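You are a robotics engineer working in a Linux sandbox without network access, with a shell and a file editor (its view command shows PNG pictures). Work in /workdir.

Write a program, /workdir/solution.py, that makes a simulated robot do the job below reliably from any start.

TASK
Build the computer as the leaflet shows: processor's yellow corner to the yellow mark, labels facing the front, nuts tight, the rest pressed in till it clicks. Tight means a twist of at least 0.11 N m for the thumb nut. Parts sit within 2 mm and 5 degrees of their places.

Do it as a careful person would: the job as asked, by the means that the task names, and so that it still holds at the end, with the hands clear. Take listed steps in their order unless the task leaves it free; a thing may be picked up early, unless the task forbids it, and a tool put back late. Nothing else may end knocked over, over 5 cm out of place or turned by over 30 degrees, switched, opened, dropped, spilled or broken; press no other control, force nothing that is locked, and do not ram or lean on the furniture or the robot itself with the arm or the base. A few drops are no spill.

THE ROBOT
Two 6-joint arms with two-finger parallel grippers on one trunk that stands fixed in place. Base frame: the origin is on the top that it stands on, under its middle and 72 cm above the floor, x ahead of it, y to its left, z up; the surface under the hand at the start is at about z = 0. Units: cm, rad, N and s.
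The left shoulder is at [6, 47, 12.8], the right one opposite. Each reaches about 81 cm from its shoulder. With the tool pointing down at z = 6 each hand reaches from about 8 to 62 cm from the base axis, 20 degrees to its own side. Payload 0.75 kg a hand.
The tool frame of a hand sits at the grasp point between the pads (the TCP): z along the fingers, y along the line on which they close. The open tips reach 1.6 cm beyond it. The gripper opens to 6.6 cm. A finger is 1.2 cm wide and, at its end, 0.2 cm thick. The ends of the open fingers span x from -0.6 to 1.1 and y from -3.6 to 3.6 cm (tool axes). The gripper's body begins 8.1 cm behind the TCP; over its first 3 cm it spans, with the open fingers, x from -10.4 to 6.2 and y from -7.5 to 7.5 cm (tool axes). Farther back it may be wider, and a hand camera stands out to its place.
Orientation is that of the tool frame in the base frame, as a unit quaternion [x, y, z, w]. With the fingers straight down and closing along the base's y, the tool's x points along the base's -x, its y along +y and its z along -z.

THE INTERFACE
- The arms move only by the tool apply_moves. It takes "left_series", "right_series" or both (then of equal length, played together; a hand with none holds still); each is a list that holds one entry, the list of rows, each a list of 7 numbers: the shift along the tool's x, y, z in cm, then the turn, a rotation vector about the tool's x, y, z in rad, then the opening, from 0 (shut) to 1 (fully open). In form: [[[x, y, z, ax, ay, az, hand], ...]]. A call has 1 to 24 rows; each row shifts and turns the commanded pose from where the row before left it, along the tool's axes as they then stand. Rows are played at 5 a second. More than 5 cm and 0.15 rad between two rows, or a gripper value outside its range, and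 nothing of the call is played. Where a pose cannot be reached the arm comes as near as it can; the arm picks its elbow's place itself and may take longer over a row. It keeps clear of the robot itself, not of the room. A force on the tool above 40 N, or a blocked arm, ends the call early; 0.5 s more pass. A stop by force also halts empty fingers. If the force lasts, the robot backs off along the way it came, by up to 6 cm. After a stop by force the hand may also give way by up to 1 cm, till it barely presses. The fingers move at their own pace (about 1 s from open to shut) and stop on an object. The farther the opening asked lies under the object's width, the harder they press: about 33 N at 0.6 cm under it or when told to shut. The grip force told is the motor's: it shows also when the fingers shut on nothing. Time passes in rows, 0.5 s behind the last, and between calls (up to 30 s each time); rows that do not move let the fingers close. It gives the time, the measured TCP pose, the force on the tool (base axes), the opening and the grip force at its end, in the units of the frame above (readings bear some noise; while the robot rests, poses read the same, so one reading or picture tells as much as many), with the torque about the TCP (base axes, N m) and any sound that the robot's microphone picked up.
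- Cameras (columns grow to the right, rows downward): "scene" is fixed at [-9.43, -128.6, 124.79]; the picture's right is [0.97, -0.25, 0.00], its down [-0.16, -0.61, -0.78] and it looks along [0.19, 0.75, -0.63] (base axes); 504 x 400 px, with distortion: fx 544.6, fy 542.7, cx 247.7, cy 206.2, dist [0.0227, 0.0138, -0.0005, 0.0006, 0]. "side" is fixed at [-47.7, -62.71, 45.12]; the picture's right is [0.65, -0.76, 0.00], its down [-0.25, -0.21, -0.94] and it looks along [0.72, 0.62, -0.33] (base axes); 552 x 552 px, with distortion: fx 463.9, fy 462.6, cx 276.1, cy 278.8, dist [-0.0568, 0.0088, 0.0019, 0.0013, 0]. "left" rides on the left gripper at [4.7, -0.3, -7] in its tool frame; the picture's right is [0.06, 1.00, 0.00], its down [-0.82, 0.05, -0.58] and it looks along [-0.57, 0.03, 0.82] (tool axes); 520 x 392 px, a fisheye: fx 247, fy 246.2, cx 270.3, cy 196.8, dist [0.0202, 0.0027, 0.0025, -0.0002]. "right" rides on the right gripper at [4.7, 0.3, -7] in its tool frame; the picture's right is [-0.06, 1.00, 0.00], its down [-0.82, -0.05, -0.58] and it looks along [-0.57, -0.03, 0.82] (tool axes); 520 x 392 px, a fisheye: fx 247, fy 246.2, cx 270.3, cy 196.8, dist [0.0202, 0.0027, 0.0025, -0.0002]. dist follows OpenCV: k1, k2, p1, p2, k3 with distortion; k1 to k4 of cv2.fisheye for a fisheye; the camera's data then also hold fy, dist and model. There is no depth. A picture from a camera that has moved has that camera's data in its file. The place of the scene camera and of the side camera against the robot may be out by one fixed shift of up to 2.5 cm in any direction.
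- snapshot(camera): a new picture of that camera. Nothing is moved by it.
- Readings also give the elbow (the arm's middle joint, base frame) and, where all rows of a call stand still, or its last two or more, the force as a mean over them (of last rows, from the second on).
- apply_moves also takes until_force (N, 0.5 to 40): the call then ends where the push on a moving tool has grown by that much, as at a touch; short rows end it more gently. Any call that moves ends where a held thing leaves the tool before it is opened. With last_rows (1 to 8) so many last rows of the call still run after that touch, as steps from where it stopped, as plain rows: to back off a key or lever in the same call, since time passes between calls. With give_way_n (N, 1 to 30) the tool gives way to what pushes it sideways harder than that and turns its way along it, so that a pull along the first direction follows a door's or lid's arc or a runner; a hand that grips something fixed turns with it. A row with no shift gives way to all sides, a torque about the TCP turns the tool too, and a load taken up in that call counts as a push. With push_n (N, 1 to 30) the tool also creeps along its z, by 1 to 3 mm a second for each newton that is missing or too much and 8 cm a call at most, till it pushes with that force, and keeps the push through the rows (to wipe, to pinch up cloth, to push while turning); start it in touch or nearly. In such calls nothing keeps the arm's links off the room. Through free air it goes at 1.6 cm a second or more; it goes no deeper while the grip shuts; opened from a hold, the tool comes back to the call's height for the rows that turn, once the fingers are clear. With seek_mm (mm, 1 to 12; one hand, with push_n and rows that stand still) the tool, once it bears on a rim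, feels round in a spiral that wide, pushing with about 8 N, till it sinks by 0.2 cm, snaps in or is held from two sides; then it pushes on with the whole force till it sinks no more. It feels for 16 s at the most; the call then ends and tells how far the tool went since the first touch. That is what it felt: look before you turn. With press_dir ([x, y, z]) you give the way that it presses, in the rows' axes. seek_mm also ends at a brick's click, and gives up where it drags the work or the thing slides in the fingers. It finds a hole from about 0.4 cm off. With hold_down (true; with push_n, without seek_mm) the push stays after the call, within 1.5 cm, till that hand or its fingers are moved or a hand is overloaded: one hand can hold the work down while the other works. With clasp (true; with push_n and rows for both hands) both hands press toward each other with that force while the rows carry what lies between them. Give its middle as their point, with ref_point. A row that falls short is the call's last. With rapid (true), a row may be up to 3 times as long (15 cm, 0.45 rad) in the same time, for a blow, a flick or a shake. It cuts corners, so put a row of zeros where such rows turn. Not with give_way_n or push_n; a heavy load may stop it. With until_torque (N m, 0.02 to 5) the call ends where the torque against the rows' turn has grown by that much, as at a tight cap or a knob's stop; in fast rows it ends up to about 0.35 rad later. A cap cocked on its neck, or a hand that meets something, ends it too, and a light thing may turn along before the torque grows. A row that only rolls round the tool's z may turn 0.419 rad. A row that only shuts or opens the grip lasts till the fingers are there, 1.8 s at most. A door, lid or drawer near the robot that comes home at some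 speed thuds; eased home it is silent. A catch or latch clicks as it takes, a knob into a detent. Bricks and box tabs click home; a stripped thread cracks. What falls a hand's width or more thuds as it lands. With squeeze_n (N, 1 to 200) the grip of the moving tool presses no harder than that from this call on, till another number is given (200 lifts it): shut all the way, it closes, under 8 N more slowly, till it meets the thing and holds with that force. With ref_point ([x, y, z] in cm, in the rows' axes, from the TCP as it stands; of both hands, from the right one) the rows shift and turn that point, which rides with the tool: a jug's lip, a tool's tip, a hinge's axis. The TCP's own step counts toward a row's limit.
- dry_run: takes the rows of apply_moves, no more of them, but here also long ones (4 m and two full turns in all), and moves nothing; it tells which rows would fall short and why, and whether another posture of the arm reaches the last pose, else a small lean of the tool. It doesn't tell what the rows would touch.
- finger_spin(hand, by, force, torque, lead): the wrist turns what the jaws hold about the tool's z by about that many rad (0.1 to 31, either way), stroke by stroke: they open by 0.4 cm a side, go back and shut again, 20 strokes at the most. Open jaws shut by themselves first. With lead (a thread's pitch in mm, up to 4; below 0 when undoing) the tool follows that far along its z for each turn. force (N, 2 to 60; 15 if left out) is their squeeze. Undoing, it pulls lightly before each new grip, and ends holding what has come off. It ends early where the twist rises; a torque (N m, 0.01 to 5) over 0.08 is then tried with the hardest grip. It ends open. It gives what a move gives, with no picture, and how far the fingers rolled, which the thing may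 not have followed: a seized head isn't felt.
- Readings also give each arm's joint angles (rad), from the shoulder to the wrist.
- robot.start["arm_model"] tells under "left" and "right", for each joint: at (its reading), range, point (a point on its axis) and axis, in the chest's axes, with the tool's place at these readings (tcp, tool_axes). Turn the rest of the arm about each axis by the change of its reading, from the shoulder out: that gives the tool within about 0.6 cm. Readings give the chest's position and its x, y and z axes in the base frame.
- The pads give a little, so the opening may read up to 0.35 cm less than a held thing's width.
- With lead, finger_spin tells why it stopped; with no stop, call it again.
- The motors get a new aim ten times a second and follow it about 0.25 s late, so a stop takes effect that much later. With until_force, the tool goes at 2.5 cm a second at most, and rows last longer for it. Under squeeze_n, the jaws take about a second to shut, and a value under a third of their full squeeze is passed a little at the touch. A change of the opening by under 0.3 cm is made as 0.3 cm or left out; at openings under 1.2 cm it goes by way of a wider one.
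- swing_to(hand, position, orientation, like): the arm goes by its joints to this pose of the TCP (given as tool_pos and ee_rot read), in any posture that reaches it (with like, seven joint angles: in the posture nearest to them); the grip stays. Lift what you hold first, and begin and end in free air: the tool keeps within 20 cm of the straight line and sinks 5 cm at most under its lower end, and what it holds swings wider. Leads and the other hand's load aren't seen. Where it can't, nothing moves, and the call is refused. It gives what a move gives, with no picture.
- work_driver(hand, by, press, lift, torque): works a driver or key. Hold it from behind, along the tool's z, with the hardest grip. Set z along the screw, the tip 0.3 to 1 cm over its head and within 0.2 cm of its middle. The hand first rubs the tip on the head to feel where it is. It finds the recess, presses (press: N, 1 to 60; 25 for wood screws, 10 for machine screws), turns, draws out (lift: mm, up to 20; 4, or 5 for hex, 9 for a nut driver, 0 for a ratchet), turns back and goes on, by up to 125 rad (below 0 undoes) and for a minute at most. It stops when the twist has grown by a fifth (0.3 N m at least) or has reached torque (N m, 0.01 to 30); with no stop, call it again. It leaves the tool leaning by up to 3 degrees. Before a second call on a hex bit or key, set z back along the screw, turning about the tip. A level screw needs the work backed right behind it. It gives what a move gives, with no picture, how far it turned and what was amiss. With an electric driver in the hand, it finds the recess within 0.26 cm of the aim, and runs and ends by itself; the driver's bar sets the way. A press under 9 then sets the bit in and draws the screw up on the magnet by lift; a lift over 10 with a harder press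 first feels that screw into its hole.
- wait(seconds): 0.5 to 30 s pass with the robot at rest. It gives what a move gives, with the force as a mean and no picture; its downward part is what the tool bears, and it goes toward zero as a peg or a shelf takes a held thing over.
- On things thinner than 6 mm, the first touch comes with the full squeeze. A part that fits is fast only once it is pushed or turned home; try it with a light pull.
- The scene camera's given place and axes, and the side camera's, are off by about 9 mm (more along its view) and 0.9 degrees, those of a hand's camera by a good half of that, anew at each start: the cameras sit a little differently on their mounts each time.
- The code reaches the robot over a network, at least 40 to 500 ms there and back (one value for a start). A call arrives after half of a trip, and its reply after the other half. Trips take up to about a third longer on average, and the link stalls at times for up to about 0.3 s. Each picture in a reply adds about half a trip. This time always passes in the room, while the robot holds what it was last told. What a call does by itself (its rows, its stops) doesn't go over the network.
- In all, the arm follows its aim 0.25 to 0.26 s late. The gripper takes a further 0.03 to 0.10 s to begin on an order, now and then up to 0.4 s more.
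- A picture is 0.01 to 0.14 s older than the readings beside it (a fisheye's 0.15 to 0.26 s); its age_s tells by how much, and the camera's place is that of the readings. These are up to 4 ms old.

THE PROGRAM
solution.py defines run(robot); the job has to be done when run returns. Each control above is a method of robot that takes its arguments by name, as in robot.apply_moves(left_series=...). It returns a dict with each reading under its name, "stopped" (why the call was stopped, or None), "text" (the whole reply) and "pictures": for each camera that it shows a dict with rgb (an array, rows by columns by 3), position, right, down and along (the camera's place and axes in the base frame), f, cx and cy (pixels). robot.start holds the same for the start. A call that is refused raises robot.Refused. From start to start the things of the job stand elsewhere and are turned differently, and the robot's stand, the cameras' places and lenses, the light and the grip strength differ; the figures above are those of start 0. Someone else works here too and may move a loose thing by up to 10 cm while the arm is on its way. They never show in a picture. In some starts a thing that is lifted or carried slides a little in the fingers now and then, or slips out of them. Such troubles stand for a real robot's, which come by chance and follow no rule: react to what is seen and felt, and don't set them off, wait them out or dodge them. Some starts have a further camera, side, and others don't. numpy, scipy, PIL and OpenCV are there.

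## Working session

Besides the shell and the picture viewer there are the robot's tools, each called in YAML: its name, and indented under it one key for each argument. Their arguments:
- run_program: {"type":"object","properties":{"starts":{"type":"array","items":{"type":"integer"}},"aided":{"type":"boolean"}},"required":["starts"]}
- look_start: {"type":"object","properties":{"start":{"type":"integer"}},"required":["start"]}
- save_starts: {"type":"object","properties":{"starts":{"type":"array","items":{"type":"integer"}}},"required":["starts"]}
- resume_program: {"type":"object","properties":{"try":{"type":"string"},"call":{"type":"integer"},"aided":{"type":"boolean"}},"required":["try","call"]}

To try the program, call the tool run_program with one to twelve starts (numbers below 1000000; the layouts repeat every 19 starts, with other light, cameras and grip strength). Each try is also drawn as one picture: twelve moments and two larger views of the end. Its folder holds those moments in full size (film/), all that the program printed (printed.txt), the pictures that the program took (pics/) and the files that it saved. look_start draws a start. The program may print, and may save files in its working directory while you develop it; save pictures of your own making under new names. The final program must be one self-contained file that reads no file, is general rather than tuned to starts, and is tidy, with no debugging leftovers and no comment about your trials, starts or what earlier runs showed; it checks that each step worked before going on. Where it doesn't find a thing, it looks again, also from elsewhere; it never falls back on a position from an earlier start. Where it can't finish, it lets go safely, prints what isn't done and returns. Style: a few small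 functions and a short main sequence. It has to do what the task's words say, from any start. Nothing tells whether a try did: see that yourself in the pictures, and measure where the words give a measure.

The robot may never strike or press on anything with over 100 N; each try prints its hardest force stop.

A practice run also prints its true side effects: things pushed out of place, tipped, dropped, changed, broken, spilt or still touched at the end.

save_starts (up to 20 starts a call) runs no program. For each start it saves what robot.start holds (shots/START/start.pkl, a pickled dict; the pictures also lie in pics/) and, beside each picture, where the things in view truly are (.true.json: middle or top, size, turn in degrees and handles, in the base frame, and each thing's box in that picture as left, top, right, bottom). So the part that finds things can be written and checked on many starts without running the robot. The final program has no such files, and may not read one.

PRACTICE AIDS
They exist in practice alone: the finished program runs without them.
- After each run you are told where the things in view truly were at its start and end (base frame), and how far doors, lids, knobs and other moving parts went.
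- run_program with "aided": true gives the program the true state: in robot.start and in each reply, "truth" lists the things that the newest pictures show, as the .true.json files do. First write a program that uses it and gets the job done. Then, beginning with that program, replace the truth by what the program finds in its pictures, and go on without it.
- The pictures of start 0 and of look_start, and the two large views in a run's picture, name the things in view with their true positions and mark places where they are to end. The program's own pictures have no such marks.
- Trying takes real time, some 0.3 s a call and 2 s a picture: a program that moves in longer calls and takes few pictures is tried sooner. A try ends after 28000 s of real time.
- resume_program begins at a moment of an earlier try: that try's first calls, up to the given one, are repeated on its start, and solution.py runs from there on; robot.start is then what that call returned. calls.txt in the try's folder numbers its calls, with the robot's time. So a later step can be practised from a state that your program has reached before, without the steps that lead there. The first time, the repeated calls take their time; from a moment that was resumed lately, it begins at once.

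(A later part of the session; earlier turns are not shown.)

```bash
cd /workdir; cat src/work.py
```

```text
from plan import *

import builtins; mark = lambda cell, tag: builtins.MARK(cell, tag)  # dbg


# ---------------------------------------------------------------- taking, passing and carrying parts

PAD, STROKE = TIP - 0.4 * Z, 2.85


def reach(arm, goal, step=2.5, exact=0.05):
    """Moves the tool straight to a pose, allowing for the error seen in the last pictures."""
    goal, bias, above = goal @ inv(arm.trim), arm.bias, np.inf
    for attempt in range(7):
        played, before = arm.line(goal, step), above
        (far, angle), above = apart(arm.tool, goal), (arm.tool - goal)[2, 3]
        if not played or (attempt and above > max(0.3, before - 0.1) and before > 0.3):
            note('    blocked', attempt, before, far, (arm.tool - goal)[:3, 3], arm.reply['stopped'])  # dbg
            arm.bias = bias
            arm.follow([arm.joints], 0 * Z)
            raise Trouble(f"the {arm.side} hand was held up")
        within = exact + 0.008 * attempt
        if far < 2 * within and angle < 15 * within and np.hypot(*(arm.tool - goal)[:2, 3]) < within:
            return


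def hold(arm, part, at, loose):
    part.put(at, loose, 0.04, loose, 0.015, loose / 3, 0.015, holder=arm, pivot=PAD)
    arm.load, part.proofs = part, []


def held_at(part):
    return part.holder.tool @ part.holder.trim @ part.at


def close_on(arm, part, number, grasp):
    """Shuts the fingers on a part, which centres it between them; tells whether they hold it."""
    width, at = part.kind.grasps[1][number], held_at(part) if part.holder else part.at
    arm.grip(0)
    if not width - 0.5 < arm.width < width + 0.25:
        note('    width', arm.width)  # dbg
        arm.grip(arm.width + 1.2)
        return False
    hold(arm, part, from_twist(to_twist(inv(arm.tool @ arm.trim) @ at @ grasp) * (1, 0, 1, 0, 1, 0)) @ inv(grasp), 0.15)
    part.grasp = number
    return True


def withdraw(arm):
    """Backs the open fingers off along their length, or upward where that is not possible."""
    tool = arm.tool @ arm.trim
    for goal in (tool @ shift(z=-3.5), shift(z=3.5) @ tool, tool @ shift(z=-2)):
        if np.all(np.isfinite(arm.straight(goal))):
            return reach(arm, goal, 1.2, 1)


def let_go(arm, gap):
    """Opens the fingers by a gap a side and backs off; the part is taken to stay where it is."""
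    part, at = arm.load, held_at(arm.load)
    arm.grip(arm.width + 0.15 + 2 * gap)
    arm.load = None
    part.put(at, 0.2, 0.05)
    withdraw(arm)


def ease_out(arm):
    """Draws a part up out of its slot, rocking it a little so that it does not wedge."""
    tips = arm.tool @ shift(*TIP)
    poses = [shift(z=0.16 * row) @ tips @ turn(0, (2, 0, -2, 0)[row % 4]) @ shift(*-TIP) for row in range(14)]
    arm.follow(arm.ik(np.repeat(poses, 2, 0)))


def pick(cell, arm, part, shots, number, options):
    """Takes a lying part by the numbered grasp and lifts it."""
    grasp, opening = part.kind.grasps[0][number], part.kind.grasps[1][number] + 2 * options.gap[number]
    aim, middle = options.at[number] @ grasp, carry(part.at, part.shape.middle)
    part.tried.append(number)
    cell.clear_away(cell.other(arm))
    arm.grip(opening)
    cell.go(arm, arm.ik(aim @ shift(z=-3)))
    cell.widen(arm)
    part.put(options.at[number], 0.3, 0.05)
    if not refine(cell, shots + cell.shoot(arm), part) or np.linalg.norm(carry(part.at, part.shape.middle) - middle) > 0.6:
        raise Trouble(f"the {part.name} is not where it was")
    part.put(min(part.at @ part.kind.alike, key=lambda at: apart(at @ grasp, aim)[1]), 0.3, 0.05)
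    arm.grip(opening)
    reach(arm, part.at @ grasp @ shift(z=-1.2), 1.2, 0.12)
    reach(arm, part.at @ grasp, 1.5, 0.07)
    racked = part.mat and part.at[2, 2] > 0.8 and part in riders(cell, part.mat, part.mat.at)
    if part.kind.lands:
        arm.line(shift(z=-0.1) @ arm.tool, push=-3 * Z)
    if not close_on(arm, part, number, grasp):
        withdraw(arm)
        raise Trouble(f"the {part.name} was missed")
    taken = arm.tool @ arm.trim
    if racked:
        ease_out(arm)
    reach(arm, shift(z=4) @ taken, 1.0, 1)
    if racked and not in_place(cell, cell.shoot(arm), part.mat)[0]:
        arm.line(taken @ inv(arm.trim), 0.5, 0 * Z)
        let_go(arm, options.gap[number])
        raise Trouble(f"the {part.name} stuck in its holder")
    part.tried.pop()
    measure_held(cell, part, [arm], keep=True)


def search_hand(cell, shots, part):
    """Tries where a part may have slid to between the pads."""
    evidence, tool = [Evidence(shot, staged(shot, known(cell, [part]))) for shot in shots], part.holder.tool @ part.holder.trim
    slides = [tool @ shift(*PAD + RANDOM.normal(size=3) * (0.5, 0, 0.5)) @ turn(1, RANDOM.normal() * 12) @ shift(*-PAD) @ part.at for _ in range(300)]
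    off = to_twist(shift(*-PAD) @ inv(tool) @ match(evidence, part.shape, np.array(slides), 0.2, 0.04)[0] @ inv(part.at) @ shift(*PAD))
    return shift(*PAD) @ from_twist(off * (1, 0, 1, 0, 1, 0)) @ shift(*-PAD) @ part.at


def measure_held(cell, part, arms, keep=False):
    """Measures how a part sits in the hand, also by the pictures kept of it unless it has slid since; gives the new ones."""
    arm, shots = part.holder, cell.shoot(*arms)
    if arm.width < part.kind.grasps[1][part.grasp] - 0.5:
        raise Trouble(f"the {part.name} has slipped out")

    def test(reaches):
        return hits([outline for outline in measure(cell, part.proofs + shots, part, reaches) if outline.shot in shots], part)

    found, at = test((7, 4, 3, 2)), part.at
    for search in (False, True):
        if found.mean() < 0.6:
            steady = dict(vars(part))
            hold(arm, part, search_hand(cell, shots, part) if search else at, 0.4)
            slid = test((12, 7, 4, 3, 2))
            slid.sum() >= 1.25 * found.sum() + 12 and note('    slid?', search, found.sum(), len(found), slid.sum(), len(slid), to_twist(inv(at) @ part.at))  # dbg
            if slid.sum() < 1.25 * found.sum() + 12:
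                vars(part).update(steady)
                slid = test((3, 2))
            found = slid
    part.proofs += shots * keep
    (keep or found.mean() < .6) and note('    held', found.sum(), len(found), carry(inv(part.at), TIP), to_twist(inv(part.at) @ inv(part.kind.grasps[0][part.grasp]))[3:] * 57)  # dbg
    if found.mean() < 0.25 and len(found) > 60:
        raise Trouble(f"the {part.name} is not seen in the hand")
    return shots


def watch(cell, part, shunned=()):
    """Takes the free hand to where its camera tells most of a held part."""
    arm, watcher, foot = part.holder, cell.other(part.holder), held_at(part)[None, :3, 3]
    choices = np.concatenate([cell.viewpoints(watcher, foot, near, near + 8, cell.figure(arm) + list(shunned), 30, 15) for near in (13, 21, 29)])
    cell.go(watcher, telling(cell, watcher, part, choices, insight(cell, arm, None, part)))
    cell.widen(watcher)


def inspect(cell, part):
    """Measures a held part afresh, over the bare table."""
    arm = part.holder
    tools = shift(z=4) @ bench(cell, part) @ ROUND @ inv(part.at)
    cell.clear_away(cell.other(arm))
    cell.go(arm, cell.reachable(arm, arm.ik(tools), -strain(arm, arm.ik(tools))))
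    watch(cell, part)
    hold(arm, part, part.at, 0.3)
    measure_held(cell, part, cell.arms, keep=True)
    cell.clear_away(cell.other(arm))


def hand_over(cell, part, number):
    """Passes the held part to the other hand, which takes it by the numbered grasp."""
    giver, taker = part.holder, cell.other(part.holder)
    grasp, width = (column[number] for column in part.kind.grasps[:2])
    at = meeting(cell, part, giver, inv(part.at), grasp)
    if at is None:
        raise Trouble(f"no place to pass the {part.name} on")
    cell.clear_away(taker)
    cell.go(giver, giver.ik(at @ inv(part.at)))
    taker.grip(width + 2.4)
    cell.go(taker, taker.ik(held_at(part) @ grasp @ shift(z=-5)))
    for back, gap, exact in ((2.2, 1.2, 0.15), (0, 0.7, 0.1)):
        measure_held(cell, part, cell.arms)
        taker.grip(width + 2 * gap)
        reach(taker, held_at(part) @ grasp @ shift(z=-back), 1.2, exact)
    if not close_on(taker, part, number, grasp):
        withdraw(taker)
        raise Trouble(f"the {part.name} was missed in passing it on")
    giver.load = None
    giver.grip(giver.width + 1.4)
    withdraw(giver)
    measure_held(cell, part, cell.arms, keep=True)


def set_down(cell, part, at, gap):
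    """Stands the held part on the table."""
    arm, tool = part.holder, at @ inv(part.at)
    cell.go(arm, arm.ik(shift(z=2.5) @ tool))
    reach(arm, shift(z=0.7) @ tool, 1.2, 0.2)
    arm.line(tool, 0.4, -2 * Z)
    let_go(arm, gap)


# ---------------------------------------------------------------- fitting parts

def line_up(cell, part, seat):
    """Brings a held part right over its seat (in the board's frame), watched by both cameras."""
    arm, over = part.holder, lambda height: shift(z=part.kind.entry + height) @ cell.board.at @ seat @ inv(part.at)
    cell.go(arm, arm.ik(over(1.6)))
    watch(cell, part, cell.figure(arm, arm.ik(over(-part.kind.entry))))
    for attempt in range(6):
        shots = measure_held(cell, part, cell.arms)
        if not attempt and find_again(cell, shots, cell.board):
            raise Trouble("the board has been moved")
        off = to_twist(inv(over(0.35) @ part.at) @ held_at(part))
        if attempt and np.hypot(*off[:2]) < 0.05 + 0.01 * attempt and np.linalg.norm(off[3:]) < 0.015 + 0.002 * attempt:
            break
        reach(arm, over(0.35), 1.0)
    note('  lined', attempt, off[:3], np.degrees(off[3:]).round(1))  # dbg


def press_in(arm, most, lowest):
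    """Presses harder and harder until there is a click, or the fingertips slip below a height."""
    for force in range(6, most + 1, 6):
        if not arm.clicked and carry(arm.tool @ arm.trim, TIP)[2] > lowest:
            arm.press(force)
            note(f"    {force}N {(carry(arm.tool @ arm.trim, TIP)[2] - lowest - 0.25):.2f}", 'CLICK' * arm.clicked, arm.reply['stopped'] or '', end='')  # dbg
    arm.follow([arm.joints], 0 * Z)


def insert(cell, part, seat):
    """Lowers a lined-up part into its socket and pushes it as far as the hold allows; tells whether it clicked."""
    arm, goal = part.holder, cell.board.at @ seat
    arm.clicked = False
    arm.line(shift(z=max(part.kind.entry - 0.55, 0)) @ goal @ inv(arm.trim @ part.at), 0.5, 0 * Z)
    note('    entered', (held_at(part) - goal)[:3, 3], end='')  # dbg
    press_in(arm, part.kind.push, carry(goal @ inv(part.at), TIP)[2] - 0.25)
    note(' height', (held_at(part) - goal)[:3, 3])  # dbg
    if not arm.clicked and part.kind.entry > 0.5 and (held_at(part) - goal)[2, 3] > part.kind.entry - 0.17:
        reach(arm, shift(z=1.5) @ arm.tool @ arm.trim, 1.0, 1)
        raise Trouble(f"the {part.name} did not go in")
    return arm.clicked


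def deliver(cell, part, shots):
    """Takes a part to its seat and fastens it, or takes it one leg nearer; tells whether it is fast."""
    plan, final = next_leg(cell, part)
    note(part.name, ''.join(arm.side[0] for arm, _ in plan.chain), round(plan.cost, 1), 'tilt', round(np.degrees(np.arccos(min(plan.steepness, 1)))), '' if final else 'relay')  # dbg
    if not part.holder:
        pick(cell, plan.chain[0][0], part, shots, plan.chain[0][1], plan.pick)
    for _, number in plan.chain[1:]:
        hand_over(cell, part, number)
    if not final:
        set_down(cell, part, plan.goal, plan.gap)
        return False
    seat = inv(cell.board.at) @ plan.goal
    line_up(cell, part, seat)
    mark(cell, 'over')  # dbg
    clicked, part.presses = insert(cell, part, seat), 0
    let_go(part.holder, plan.gap)
    mark(cell, 'let')  # dbg
    return clicked or fasten(cell, part)


def hover(cell, part, tools, width):
    """Takes the better placed hand, open, to just above the best of some tool poses (part's frame); gives the arm and that pose."""
    poses = (seating(cell, part) @ part.kind.alike)[:, None] @ tools
    poses = shift(z=np.clip(offset(cell, part)[1], 0, part.kind.entry)) @ poses[poses[..., 2, 2] < -0.85]
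    costs = [access(cell, arm, cell.board.at @ poses, np.full(len(poses), width), cell.ground([part]), 3)[0] + 10 * poses[:, 2, 2] for arm in cell.arms]
    side, number = np.unravel_index(np.argmin(costs), np.shape(costs))
    if not np.isfinite(costs[side][number]):
        raise Trouble(f"no way to get at the {part.name}")
    arm = cell.arms[side]
    cell.clear_away(cell.other(arm))
    cell.go(arm, arm.ik(shift(z=2.8) @ cell.board.at @ poses[number]))
    cell.widen(arm)
    measure(cell, cell.shoot(arm), None, (8, 5, 3, 2))
    return arm, cell.board.at @ poses[number]


def press_home(cell, part):
    """Presses a part that lies in its socket with two fingertips; tells whether it clicked."""
    spot, axis, spread = part.kind.presser
    arm, aim = hover(cell, part, pose(np.roll(np.eye(3), axis - 1, 0), spot + 0.4 * Z) @ SWIVELS @ shift(*-TIP), spread)
    arm.grip(spread)
    reach(arm, aim, 1.0, 0.1)
    arm.clicked = False
    arm.line(shift(z=-0.4) @ arm.tool, 0.5, 0 * Z)
    press_in(arm, 36, part.seat[2, 3] + spot[2] - 0.25)
    note(' pressed')  # dbg
    withdraw(arm)
    return arm.clicked


def take_nut(arm, aim, squeeze):
    """Winds the open hand back and grips the head of a nut anew."""
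    arm.grip(2.7)
    arm.roll(-STROKE)
    if apart(arm.tool, aim)[0] > 0.12:
        reach(arm, aim, 1.0, 0.06)
    arm.grip(0, squeeze_n=squeeze)
    if not 1.3 < arm.width < 2.0:
        raise Trouble("the thumb nut was missed")


def twist_tight(arm):
    """Turns a seated nut on slowly, until the fingers slip; gives the twist (N m) that it took."""
    twists = [0]
    while len(twists) < 11 and (len(twists) < 6 or twists[-1] > 0.07) and min(twists[-2:]) < 0.19:
        arm.roll(arm.aim[5] + 0.03, 0.015, 3)
        twists.append(arm.twist())
    note('    twists', np.array(twists), arm.width)  # dbg
    return np.sort(twists)[-2:].mean()


def tighten(cell, part):
    """Takes a nut that stands on its stud from straight above and turns it, stroke by stroke; tells whether it is tight."""
    arm, aim = hover(cell, part, (shift(z=4.45) @ DOWN)[None], 1.77)
    aim, travel, arm.trim = aim @ inv(arm.trim), aim[2, 3] - part.seat[2, 3] - 4.45, np.eye(4)
    aim = aim @ turn(2, np.degrees(arm.offset.value[5] - STROKE - arm.ik(aim)[5]))
    arm.grip(2.7)
    arm.roll(-STROKE)
    reach(arm, shift(z=1.3) @ aim, 1.0, 0.12)
    try:
        for stroke in range(14):
            head = shift(z=-min(0.06 * stroke, travel)) @ aim
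            take_nut(arm, head @ shift(x=-0.1), 22)
            arm.line(shift(z=head[2, 3] - 0.06 - arm.tool[2, 3]) @ arm.tool, push=-1.5 * Z)
            free = arm.roll(STROKE, until_torque=0.08)
            arm.follow([arm.joints], 0 * Z)
            note(f"    {stroke} {arm.read[5]:.1f} {arm.tool[2, 3] - head[2, 3]:.2f}", end='')  # dbg
            if not free:
                take_nut(arm, head @ shift(x=-0.28), 200)
                if twist_tight(arm) > 0.135:
                    return True
        return False
    finally:
        arm.grip(2.7, squeeze_n=200)
        withdraw(arm)


def fasten(cell, part):
    """Presses or screws home a part that lies loose at its seat; tells whether that was done."""
    part.presses += 1
    return tighten(cell, part) if part.shape is NUT else part.kind.presser and press_home(cell, part)


def seating(cell, part):
    """The seat of a part in the board's frame, turned as the part lies."""
    return min(part.seat @ part.kind.alike, key=lambda seat: apart(cell.board.at @ seat, part.at)[1])


def offset(cell, part):
    """How a lying part is off its seat: sideways and upward (cm) and in angle (degrees)."""
    off = inv(cell.board.at @ seating(cell, part)) @ part.at
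    return np.hypot(*off[:2, 3]), off[2, 3], np.degrees(np.arccos(min(off[2, 2], 1))) if part.kind.alike is ROUND else apart(off, np.eye(4))[1]


def advance(cell, part):
    """Takes the next step with a part, by where it is; tells whether it is built in."""
    if part.holder:
        inspect(cell, part)
        return deliver(cell, part, None)
    shots = pinpoint(cell, part)
    aside, up, angle = offset(cell, part)
    if aside < 3: note('  seen', np.array([aside, up, angle]))  # dbg
    if part.shape in (PROCESSOR, SINK):
        return (aside < 0.15 and up < 0.1 and angle < 2.5) or deliver(cell, part, shots)
    jammed = part.presses > 1 and up > 0.2 and part.shape is not NUT
    return fasten(cell, part) if aside < 0.35 and up < part.kind.entry + 0.2 and angle < 10 and not jammed else deliver(cell, part, shots)


def lay_down(cell, part):
    """Puts a held part on the bare table, turned as it is."""
    at = pose(held_at(part)[:3, :3]) @ shift(*-part.shape.middle)
    set_down(cell, part, bench(cell, part) @ shift(z=-carry(at, part.shape.corners)[:, 2].min()) @ at, 0.5)


def recover(cell):
    """Notes what has been lost from the hands, and backs them off from what they are close to."""
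    for arm in cell.arms:
        part = arm.load
        if part and (arm.lost or arm.width < part.kind.grasps[1][part.grasp] - 0.5):
            part.put(shift(*held_at(part)[:2, 3]), 1)
            arm.load = None
        arm.lost = False
        if cell.room(arm, arm.joints[None], cell.ground()) < 1:
            with contextlib.suppress(Trouble):
                reach(arm, shift(z=2) @ arm.tool @ arm.trim, 1.0, 1) if arm.load else withdraw(arm)


def install(cell, part):
    """Builds one part in; from then on it counts as a piece of the board."""
    for attempt in range(14):
        try:
            if part.holder and attempt % 4 == 3 and part.kind.stands:
                lay_down(cell, part)
            if advance(cell, part):
                at = seating(cell, part)
                cell.board.shape, part.base = Shape(*cell.board.shape.solids, *[solid.moved(at) for solid in part.shape.solids]), None
                return
        except Trouble as trouble:
            print(f"{part.name}: trying again, as {trouble}")
            note(f"!! {trouble}", [arm.reply['stopped'] for arm in cell.arms]); mark(cell, 'trouble')  # dbg
            recover(cell)
    raise Trouble(f"the {part.name} could not be built in")


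def retire(cell):
    """Empties both hands and takes them out of the way."""
    for arm in cell.arms:
        with contextlib.suppress(Trouble):
            if arm.load:
                lay_down(cell, arm.load)
            cell.clear_away(arm)
            cell.widen(arm)


# ---------------------------------------------------------------- the job

def run(robot):
    cell = Cell(robot)
    missing = list(cell.parts)
    try:
        survey(cell)
        while missing:
            install(cell, missing[0])
            missing.pop(0)
        print("All parts are built in.")
    except (Trouble, robot.Refused) as trouble:
        print(f"Stopping, as {trouble}. Not built in: {', '.join(part.name for part in missing)}.")
    retire(cell)
```

```bash
cd /workdir; cat src/parts.py src/cell.py src/model.py
```

```text
from space import *


# ---------------------------------------------------------------- the parts and the ways to hold them

ROUND = pose(rot(2, np.radians(np.arange(0, 360, 15))))
SQUARE, TWOFOLD, KEYED = ROUND[::6], ROUND[::12], ROUND[:1]
SWIVELS = np.concatenate([pose(rot(1, np.radians(np.arange(0, 360, 10)))) @ flip for flip in TWOFOLD])


class Kind:
    """A sort of part.

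    alike: the turns under which it is the same. entry: how far above its seat it meets its socket.
    presser: the point and the spread (along x or y) of two fingertips that press it home.
    grips: the point between the pads, the closing axis, the width, how far the tips pass that point, and a cost.
    """

    def __init__(self, name, shape, alike, entry, presser, *grips, push=30, lands=False):
        self.name, self.shape, self.alike, self.entry, self.presser, self.grips = name, shape, alike, entry, presser, grips
        self.push, self.lands, size = push, lands, shape.high - shape.low
        self.stands = size[:2].min() > 0.4 * size[2]

    def grasps(self):
        """Tool poses in the part's frame, with their widths and costs."""
        out, points = [], np.r_[self.shape.frame_points(0.5), self.shape.skin[0]]
        for spot, axis, width, depth, cost in self.grips:
            tools = pose(np.roll(np.eye(3), axis - 1, 0), spot) @ SWIVELS @ shift(*(depth * Z - TIP))
            free = outside(hand_shapes(np.eye(4), width + 0.2), carry(inv(tools), points)).min(1) > 0
            out += [(tool, width, cost) for tool in tools[free]]
        return [np.array(column) for column in zip(*out)]


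KINDS = {kind.name: kind for kind in (
    Kind("beeper", BEEPER, ROUND, 0.45, ((0, 0, 1.2), 0, 0), ((0, 0, 0.85), 0, 1.2, 0.3, 0)),
    Kind("coin cell", COIN, ROUND, 0.3, ((0, 0, 0.31), 0, 0.8), ((0, 0, 0.15), 0, 2.0, 0.15, 0), push=0),
    Kind("processor", PROCESSOR, KEYED, 0.2, None, *[((0, 0, 0.26), axis, 2.92, 0.04, 0) for axis in (0, 1)], push=12, lands=True),
    Kind("heat sink", SINK, TWOFOLD, 1.1, None, ((0, 0, 2.2), 0, 5.62, 0.8, 0), push=6),
    Kind("thumb nut", NUT, ROUND, 0.87, None, ((0, 0, 3.3), 0, 1.77, 0.5, 0), ((0, 0, 3.3), 0, 1.77, 0.2, 0.7), push=6),
    Kind("fan", FAN, SQUARE, 0.4, ((0, 0, 1.5), 0, 0.6), ((0, 0, 0.95), 0, 4.96, 0.4, 0)),
    Kind("memory stick", MEMORY, KEYED, 1.4, ((0, 0, 3.42), 1, 5),
         *[((0, y, 2.9), 0, 0.57, 0.55, abs(y)) for y in (0, -4, 4)], *[((0, y, 1.7), 2, 3.42, 0.2, 3) for y in (-2, 2)], push=12),
    Kind("network card", NETWORK, KEYED, 0.8, ((0.65, 0, 5.58), 0, 2.5),
         *[((x, 0, z), 1, 0.16, 0.8, cost) for x, z, cost in ((0.3, 4.7, 0), (-1, 4.7, 1.5), (-2.6, 4.7, 3), (-2.6, 3.2, 3), (-2.6, 1.7, 3))],
         *[((x, 0, 2.82), 2, 5.58, 0.4, 2) for x in (1.5, -0.2)], ((-2.3, 0, 3.18), 2, 4.86, 0.3, 3),
         *[((3.5, 0.95, z), 0, 0.09, 0.5, 2) for z in (3.5, 5.4)]),
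    Kind("graphics card", GRAPHICS, KEYED, 0.8, ((1.2, 0, 6.42), 0, 5),
         *[((x, 0.71, 5.2), 1, 1.58, 1.0, abs(x - 0.6)) for x in (0.6, -4.5)], ((-0.5, 0.8, 3.78), 2, 4.8, 0.3, 3)),
    Kind("drive", DRIVE, KEYED, 2.25, ((0, 0, 10), 1, 4), *[((0, y, z), 0, 0.7, 1.1, abs(y)) for y, z in ((0, 8.7), (-2.3, 5), (2.3, 5))]))}


class Part(Body):
    """A part, its seat on the board, and where a holder offers it."""

    def __init__(self, name, seat, mat=None, home=None):
        super().__init__(name, KINDS[name].shape)
        self.kind, self.seat, self.mat, self.home = KINDS[name], shift(*seat), mat, home
        self.grasp, self.proofs, self.tried, self.presses = None, [], [], 0

    def dislikes(self):
        """A cost for each grasp that is like one by which the part was to be taken before."""
        tools = self.kind.grasps[0]
        return sum(1.5 * np.exp(-((tools - tools[number]) ** 2).sum((1, 2))) for number in self.tried)


def kit(tray, rack):
    """All parts in the leaflet's order."""
    return [Part("beeper", (-8.0, 9.73, PCB)),
            Part("coin cell", (-6.59, 12.74, PCB + 0.1), tray, shift(-7.6, 1.7, 1.3)),
            Part("processor", (1.8, 0.7, PCB + 0.35), tray, shift(-7.5, 6.5, 1.3) @ turn(2, 80)),
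            Part("heat sink", (1.8, 0.7, PCB + 0.72)),
            *[Part("thumb nut", (*STUDS[i], PCB + 1.33), tray, shift(-1.5, y, 0.6)) for i, y in ((0, -2), (3, 1.5), (1, 5), (2, 8.5))],
            Part("fan", (1.8, 0.7, PCB + 3.74)),
            *[Part("memory stick", (x, 1.11, PCB + 0.12), rack, shift(0, y, 0.6) @ turn(2, 90)) for x, y in ((-5.6, -7.25), (-7.8, -2.75))],
            Part("network card", (5.78, 13.74, PCB + 0.33), rack, shift(0, 1.75, 0.6)),
            Part("graphics card", (2.0, 9.84, PCB + 0.33), rack, shift(0, 6.7, 0.6)),
            *[Part("drive", (x, -11.0, PCB - 0.46), tray, shift(home, -6, 0.6)) for x, home in ((4, 7.1), (-4, 2.5))]]
from parts import *


# ---------------------------------------------------------------- the work cell: what is known, and moving and looking in it

class Cell:
    def __init__(self, robot):
        self.robot, self.arms = robot, [Arm(robot, side) for side in ("left", "right")]
        self.fingers = {arm: [Finger(arm.side, sign) for sign in (1, -1)] for arm in self.arms}
        self.stand, self.desk, self.leaflet, self.board, self.tray, self.rack, self.haze = self.bodies = [
            Body(name, shape) for name, shape in dict(stand=STAND, desk=DESK, leaflet=LEAFLET, board=BOARD, tray=TRAY, rack=RACK, haze=HAZE).items()]
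        self.stand.put(np.eye(4), 1)
        self.mapped, self.parts = (None, None), kit(self.tray, self.rack)
        self.bodies += self.parts

    def other(self, arm):
        return self.arms[arm is self.arms[0]]

    def lying(self, but=()):
        return [(body.shape, body.at) for body in self.bodies if body.base is not None and not body.holder and body not in but]

    def ground(self, but=()):
        placed = self.lying(but)
        key = np.round([at for _, at in placed], 2).tobytes()
        if key != self.mapped[0]:
            self.mapped = key, Ground(placed)
        return self.mapped[1]

    def figure(self, arm, q=None):
        """An arm and its load as (shape, pose) pairs."""
        q = arm.joints if q is None else q
        tool = arm.fk(q)
        return limbs(arm, q, arm.width, tool) + ([(arm.load.shape, tool @ arm.load.at)] if arm.load else [])

    def room(self, *arguments, **options):
        return self.rooms(*arguments, **options).min(0)

    def rooms(self, arm, q, ground, width=None, others=None, drop=0.0, loaded=True):
        """For each row of joints, how far the arm and its load stay from the room, and how far from the other arm."""
        tools, joints, axes = arm.frames(q)
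        forearm = joints[:, 2:3] + np.linspace(0, 1, 9)[:, None] * (joints[:, 3:4] - joints[:, 2:3])
        points, pads = [hand_points(tools, arm.width if width is None else width), forearm], [HAND_PADS, np.full(9, 1.5)]
        if arm.load and loaded:
            points.append(carry(tools @ arm.load.at, arm.load.shape.hull_points))
            pads.append(np.zeros(points[-1].shape[1]))
        points, pads = np.concatenate(points, 1), np.concatenate(pads)
        out = (ground.room(points - np.reshape(drop, (-1, 1, 1)) * Z) - pads).min(1)
        corner = joints[:, 2] + 0.2 * np.cross(joints[:, 2] - joints[:, 1], axes[:, 1])
        around = np.concatenate([forearm, corner[:, None]], 1)[:, None] + 2.5 * np.r_[np.eye(3), -Z[None]][:, None]
        out = np.minimum(out, ground.room(around).min((1, 2)) - 1.3)
        others = self.figure(self.other(arm)) if others is None else others
        beside = np.minimum((outside(others, points) - pads).min(1), outside(others, forearm).min(1) - 5) if others else out + 9
        return np.array([out, beside])

    def route(self, arm, goal):
        """A free way of the joints to the goal, by way of raised poses where needed; None if there is none."""
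        if not np.all(np.isfinite(goal)):
            return None
        ground, ends = self.ground(), np.array([arm.joints, goal])
        tools, tight = arm.fk(ends), np.maximum(self.rooms(arm, ends, ground), [(-9, -0.8), (-9, 0)])
        stops = [[q] for q in ends]
        for tool, vias in zip(tools, stops):
            back = unit((arm.shoulder - tool[:3, 3]) * (1, 1, 0))
            tries = arm.ik(np.array([shift(*(up * Z + inward * back - out * tool[:3, 2])) @ tool for up, inward, out in (
                (5, 0, 0), (0, 0, 5), (10, 0, 0), (8, 4, 0), (16, 0, 0), (14, 8, 0), (5, 0, 10), (22, 10, 0), (10, 18, 0))]))
            vias += list(tries[arm.reaches(tries)])

        @functools.cache
        def free(a, b):
            path = arm.swept(np.array(a), np.array(b), 1.5)
            spots = arm.fk(path)[:, :3, 3]
            gone = np.linalg.norm(spots[:, None] - tools[:, :3, 3], axis=-1) + 6 * np.abs(path[:, None] - ends).max(-1)
            needed = np.minimum((tight[:, None] + 0.05 * gone).min(-1) - 0.2, 1.0)
            return np.all(self.rooms(arm, path, ground, drop=np.minimum(0.25 * gone.min(1), 2.5)) > needed)

        ways = [[ends[0], a, b, goal] for a in stops[0] for b in stops[1]] + [[ends[0], a, arm.ik(park(arm)), b, goal] for a in stops[0] for b in stops[1]]
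        for way in sorted(ways, key=lambda way: np.abs(np.diff(way, axis=0) * (3, 3, 3, 1, 1, 1)).max(1).sum()):
            legs = [(a, b) for a, b in itertools.pairwise(way) if np.any(a != b)]
            if all(free(tuple(a), tuple(b)) for a, b in legs):
                return np.concatenate([part for a, b in legs for part in (arm.swept(a, b), [b])] or [[goal]])
        return None

    def go(self, arm, goal):
        path = self.route(arm, goal)
        if path is None:
            self.clear_away(self.other(arm))
            path = self.route(arm, goal)
        if path is None:
            raise Trouble(f"no free way for the {arm.side} arm")
        arm.trim = np.eye(4)
        if not arm.follow(path):
            raise Trouble(f"the {arm.side} arm was stopped: {arm.reply['stopped']}")

    def clear_away(self, arm):
        path = self.route(arm, arm.ik(park(arm)))
        if path is not None and apart(arm.tool, park(arm))[0] > 2:
            arm.follow(path)

    def widen(self, arm):
        """Opens the fingers as far as there is room."""
        widths = np.linspace(FULL_WIDTH, arm.width, 5)
        rooms = self.room(arm, np.tile(arm.joints, (5, 1)), self.ground(), widths)
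        width = widths[np.argmax(rooms > min(rooms[-1] - 0.01, 0.3))]
        if width > arm.width + 0.4:
            arm.grip(width)

    def free_hand(self, arm):
        """Readies a hand for looking: open, and with the other arm out of the way."""
        self.clear_away(self.other(arm))
        self.widen(arm)

    def shoot(self, *arms):
        reply = self.robot.wait(seconds=0.5)
        for arm in self.arms:
            arm.take(reply)
        stances = {arm.side: Stance(arm) for arm in self.arms}
        return [Shot(arm.side, stances).expose(self.robot.snapshot(camera=arm.side)["pictures"][arm.side]) for arm in arms]

    def viewpoints(self, arm, targets, near, far, others, count=70, lowest=22):
        """Joints of random free poses whose camera looks at one of the targets."""
        n = 2500
        look = np.einsum("nij,njk->nik", rot(1, RANDOM.uniform(-0.75, -0.1, n)), rot(0, RANDOM.uniform(-0.2, 0.2, n)))[..., 2]
        turned = rot(2, RANDOM.uniform(-np.pi, np.pi, n)) @ rot(1, RANDOM.uniform(-1.1, 0.9, n)) @ rot(0, RANDOM.normal(0, 0.3, n)) @ DOWN[:3, :3]
        reach = (turned @ (arm.mount[:3, 3] + look * RANDOM.uniform(near, far, (n, 1)))[..., None])[..., 0]
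        q = arm.ik(pose(turned, targets[RANDOM.integers(len(targets), size=n)] - reach))
        q = q[arm.reaches(q) & (np.abs(q[:, 3]) < 1.9) & ((turned @ look[..., None])[:, 2, 0] < -np.sin(np.radians(lowest)))][:4 * count]
        return q[self.room(arm, q, self.ground(), FULL_WIDTH, others, 1.5) > 1.0][:count] if len(q) else q

    def in_sight(self, arm, q, points, placed):
        """Which of the points the camera would see with the arm at q."""
        camera = arm.fk(q) @ arm.mount
        sight = points - camera[:3, 3]
        far = np.linalg.norm(sight, axis=1)
        free = trace(placed + hand_shapes(arm.fk(q), FULL_WIDTH), camera[:3, 3], sight / far[:, None])[0] > far - 0.3
        return free & arm.lens.inside(arm.lens.project(sight @ camera[:3, :3]), 15), sight

    def reachable(self, arm, choices, merits):
        """The best of some rows of joints to which there is a free way."""
        for number in np.argsort(merits)[::-1][:8]:
            if np.isfinite(merits[number]) and self.route(arm, choices[number]) is not None:
                return choices[number]
        raise Trouble(f"no place for the {arm.side} hand to go")

    def look_from(self, arm, q):
        self.go(arm, q)
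        self.widen(arm)
        return self.shoot(arm)[0]


def park(arm):
    side = np.sign(arm.root[1])
    return shift(27, 40 * side, 24) @ turn(2, -50 * side) @ DOWN


HAZE = Shape(box("unknown", -5, 75, -60, 60, 0, 13), Solid("unknown", [(x, y, z) for x, z in ((42, 0), (58, 28), (75, 28), (75, 0)) for y in (-32, 42)]))
from vision import *

# The board's frame lies on the table under its middle, x away from the robot. A part's frame lies
# under its foot and is turned as the board's when the part is built in.
PCB = 2.06
STUDS = [(x, y) for y in (-4.0, 5.4) for x in (4.8, -1.2)]
BOARD = Shape(box("black", -10, 10, -15.5, 15.5, 0.4, PCB - 1.2), *[solid.moved(shift(z=PCB)) for solid in (
    box("board", -9.5, 9.5, -6.0, 15.0, -0.16, 0),
    block("black", 1.8, 0.7, 4.48, 4.52, 0, 0.35), block("gold", 1.8, 0.7, 3.35, 3.35, 0.3, 0.36),
    *[block("black", 1.8, y, 4.48, 0.35, 0.3, 0.5) for y in (-1.385, 2.785)],
    prism("yellow", [(-0.05, 4.04), (-1.52, 4.04), (-1.52, 2.56)], 0, 0.02),
    block("black", -2.88, 7.13, 1.4, 2.0, 0, 0.19), block("white", -2.2, -5.39, 3.6, 1.04, 0, 1.2),
    disc("black", -6.59, 12.74, 2.45, 0, 0.38), disc("white", -8.0, 9.73, 1.72, 0, 0.45), disc("unknown", -8.0, 9.73, 1.25, 0, 0.46),
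    block("black", 3.22, 9.84, 9.16, 0.8, 0, 1.06), block("black", 6.42, 13.74, 4.05, 0.8, 0, 1.06),
    *[block("black", x, 1.11, 0.7, 14.0, 0, 0.55) for x in (-5.6, -7.8)],
    *[block("white", x, y, 0.57, 0.33, 0.6, 1.43) for x in (-5.6, -7.8) for y in (-5.82, 8.04)],
    *[block("black", x, -11.0, 1.66, 8.0, -1.2, 1.78) for x in (-4, 4)],
    *[block("black", 5.72, 4.5 - 1.25 * i, 0.6, 0.8, 0, 0.32) for i in range(7)],
    *[disc("metal", 6.62, 4.5 - 1.25 * i, 0.66, 0, 0.8) for i in range(7)],
    *[block("metal", 8.62, y, 2.0, wide, 0, top) for y, wide, top in
      ((6.11, 1.8, 2.82), (3.8, 1.6, 1.62), (1.4, 1.6, 2.62), (-1.8, 3.2, 1.4), (-4.6, 1.6, 3.01))],
    *[disc("metal", x, y, wide, 0, top) for x, y in STUDS for wide, top in ((0.88, 1.13), (0.5, 2.2))])])

PROCESSOR = Shape(block("green", 0, 0, 3.75, 3.75, 0, 0.11), block("grey", 0, 0, 2.92, 2.92, 0.11, 0.41),
                  prism("yellow", [(-1.44, 1.44), (-0.35, 1.44), (-1.44, 0.35)], 0.4, 0.42))
COIN = Shape(disc("metal", 0, 0, 2.0, 0, 0.3), disc("grey", 0, 0, 2.0, 0.2, 0.31))
BEEPER = Shape(disc("black", 0, 0, 1.2, 0, 1.19), disc("grey", 0, 0, 0.26, 1.1, 1.21))
NUT = Shape(disc("chrome", 0, 0, 0.9, 0, 2.6), disc("black", 0, 0, 1.77, 2.61, 3.99))
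SINK = Shape(block("metal", 0, 0, 3.0, 3.0, 0, 0.4), block("metal", 0, 0, 5.62, 7.55, 0.4, 3.02),
             *[block("black", 0, y, 7.65, 1.38, 0.44, 0.64) for y in (-4.74, 4.74)],
             *[block("black", x, 0, 0.24, 5.64, 3.02, 3.42) for x in (-2.7, 2.7)],
             *[block("black", 0, y, 5.64, 0.24, 3.02, 3.42) for y in (-2.7, 2.7)])
FAN = Shape(prism("black", [(a * x, b * y) for a, b in ((2.48, 2.25), (2.25, 2.48)) for x in (1, -1) for y in (1, -1)], 0, 1.5),
            disc("blades", 0, 0, 4.6, 1.4, 1.51), disc("orange", 0, 0, 1.7, 1.4, 1.52))
MEMORY = Shape(block("board", 0, 0, 0.13, 13.36, 0.52, 3.13), block("gold", 0, 0, 0.14, 13.36, 0, 0.52),
               block("red", 0, 0, 0.57, 12.64, 0.55, 3.42), box("white", -0.3, 0, 1.42, 5.32, 1.27, 2.92))
GRAPHICS = Shape(box("black", -7.3, 7.21, -0.08, 0.08, 0.78, 6.42), box("gold", -3.08, 5.43, -0.08, 0.08, 0.02, 0.78),
                 box("blue", -5.87, 5.04, 0.08, 1.5, 1.35, 6.17), box("metal", 7.21, 7.3, -0.15, 1.53, 0.92, 7.03),
                 disc("black", -0.8, -3.75, 4.2, 1.4, 1.53).moved(turn(0, -90)), box("metal", 5.9, 7.21, 0.08, 0.7, 1.8, 5.0))
NETWORK = Shape(box("green", -3.55, 3.45, -0.08, 0.08, 0.76, 5.58), box("gold", -1.07, 2.33, -0.08, 0.08, 0.03, 0.76),
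                box("metal", 3.45, 3.54, -0.15, 1.53, 0.93, 6.22), box("metal", 1.35, 3.45, 0.08, 1.43, 2.8, 4.4),
                box("black", -1.5, 0.25, 0.08, 0.25, 1.45, 3.2))
DRIVE = Shape(block("black", 0, 0, 0.7, 7, 0, 10), box("white", -0.37, 0, -2.82, 2.82, 3.39, 7.6), box("blue", -0.37, 0, -2.82, 2.82, 7.6, 9.46))
TRAY = Shape(block("pink", 0, 0, 21.5, 21, 0, 0.6), *[block("pink", x, -6, 1.6, 7.9, 0.6, 2.6) for x in (2.5, 7.1)],
             *[disc("metal", -1.5, y, 0.4, 0.6, 1.2) for y in (8.5, 5, 1.5, -2)],
             block("pink", -7.5, 6.5, 2, 2, 0.6, 1.3), block("pink", -7.6, 1.7, 1.2, 1.2, 0.6, 1.3))
RACK = Shape(block("pink", 0, 0, 21.5, 21, 0, 0.6), *[block("pink", 0, y, 2.8, 1.65, 0.6, 2.5) for y in (-7.25, -2.75)],
             *[block("pink", 0, y, 2.8, 1.2, 0.6, 2.5) for y in (1.75, 6.75)])
DESK = Shape(box("table", -38.8, 41.2, -60, 60, -3, 0), box("backdrop", -60, 44, 60.5, 75, -3, 90), box("backdrop", 42, 55, -90, 75, -3, 90))
LEAFLET = Shape(*[solid.moved(turn(1, 30)) for solid in (box("white", 0, 0.2, -21.1, 21.1, 0, 30), box("backdrop", -0.02, 0.1, -20, 20, 1.2, 28.5))],
                prism("unknown", [(1.5, -22), (1.5, 22), (20, -22), (20, 22)], 0, 2))
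STAND = Shape(*[prism("black", [(6 + 11.2 * np.cos(a), y + 11.2 * np.sin(a)) for a in np.radians(np.arange(22.5, 360, 45))], 0, 0.6) for y in (47, -47)],
              *[disc("unknown", 6, y, 16, 0, 17) for y in (47, -47)],
              *[box("unknown", -15, 0, y - 6, y + 6, 0, 9) for y in (47, -47)],
              disc("unknown", 0, 0, 12, 0, 14), box("unknown", -15, 3, -3.5, 3.5, 0, 90))
```

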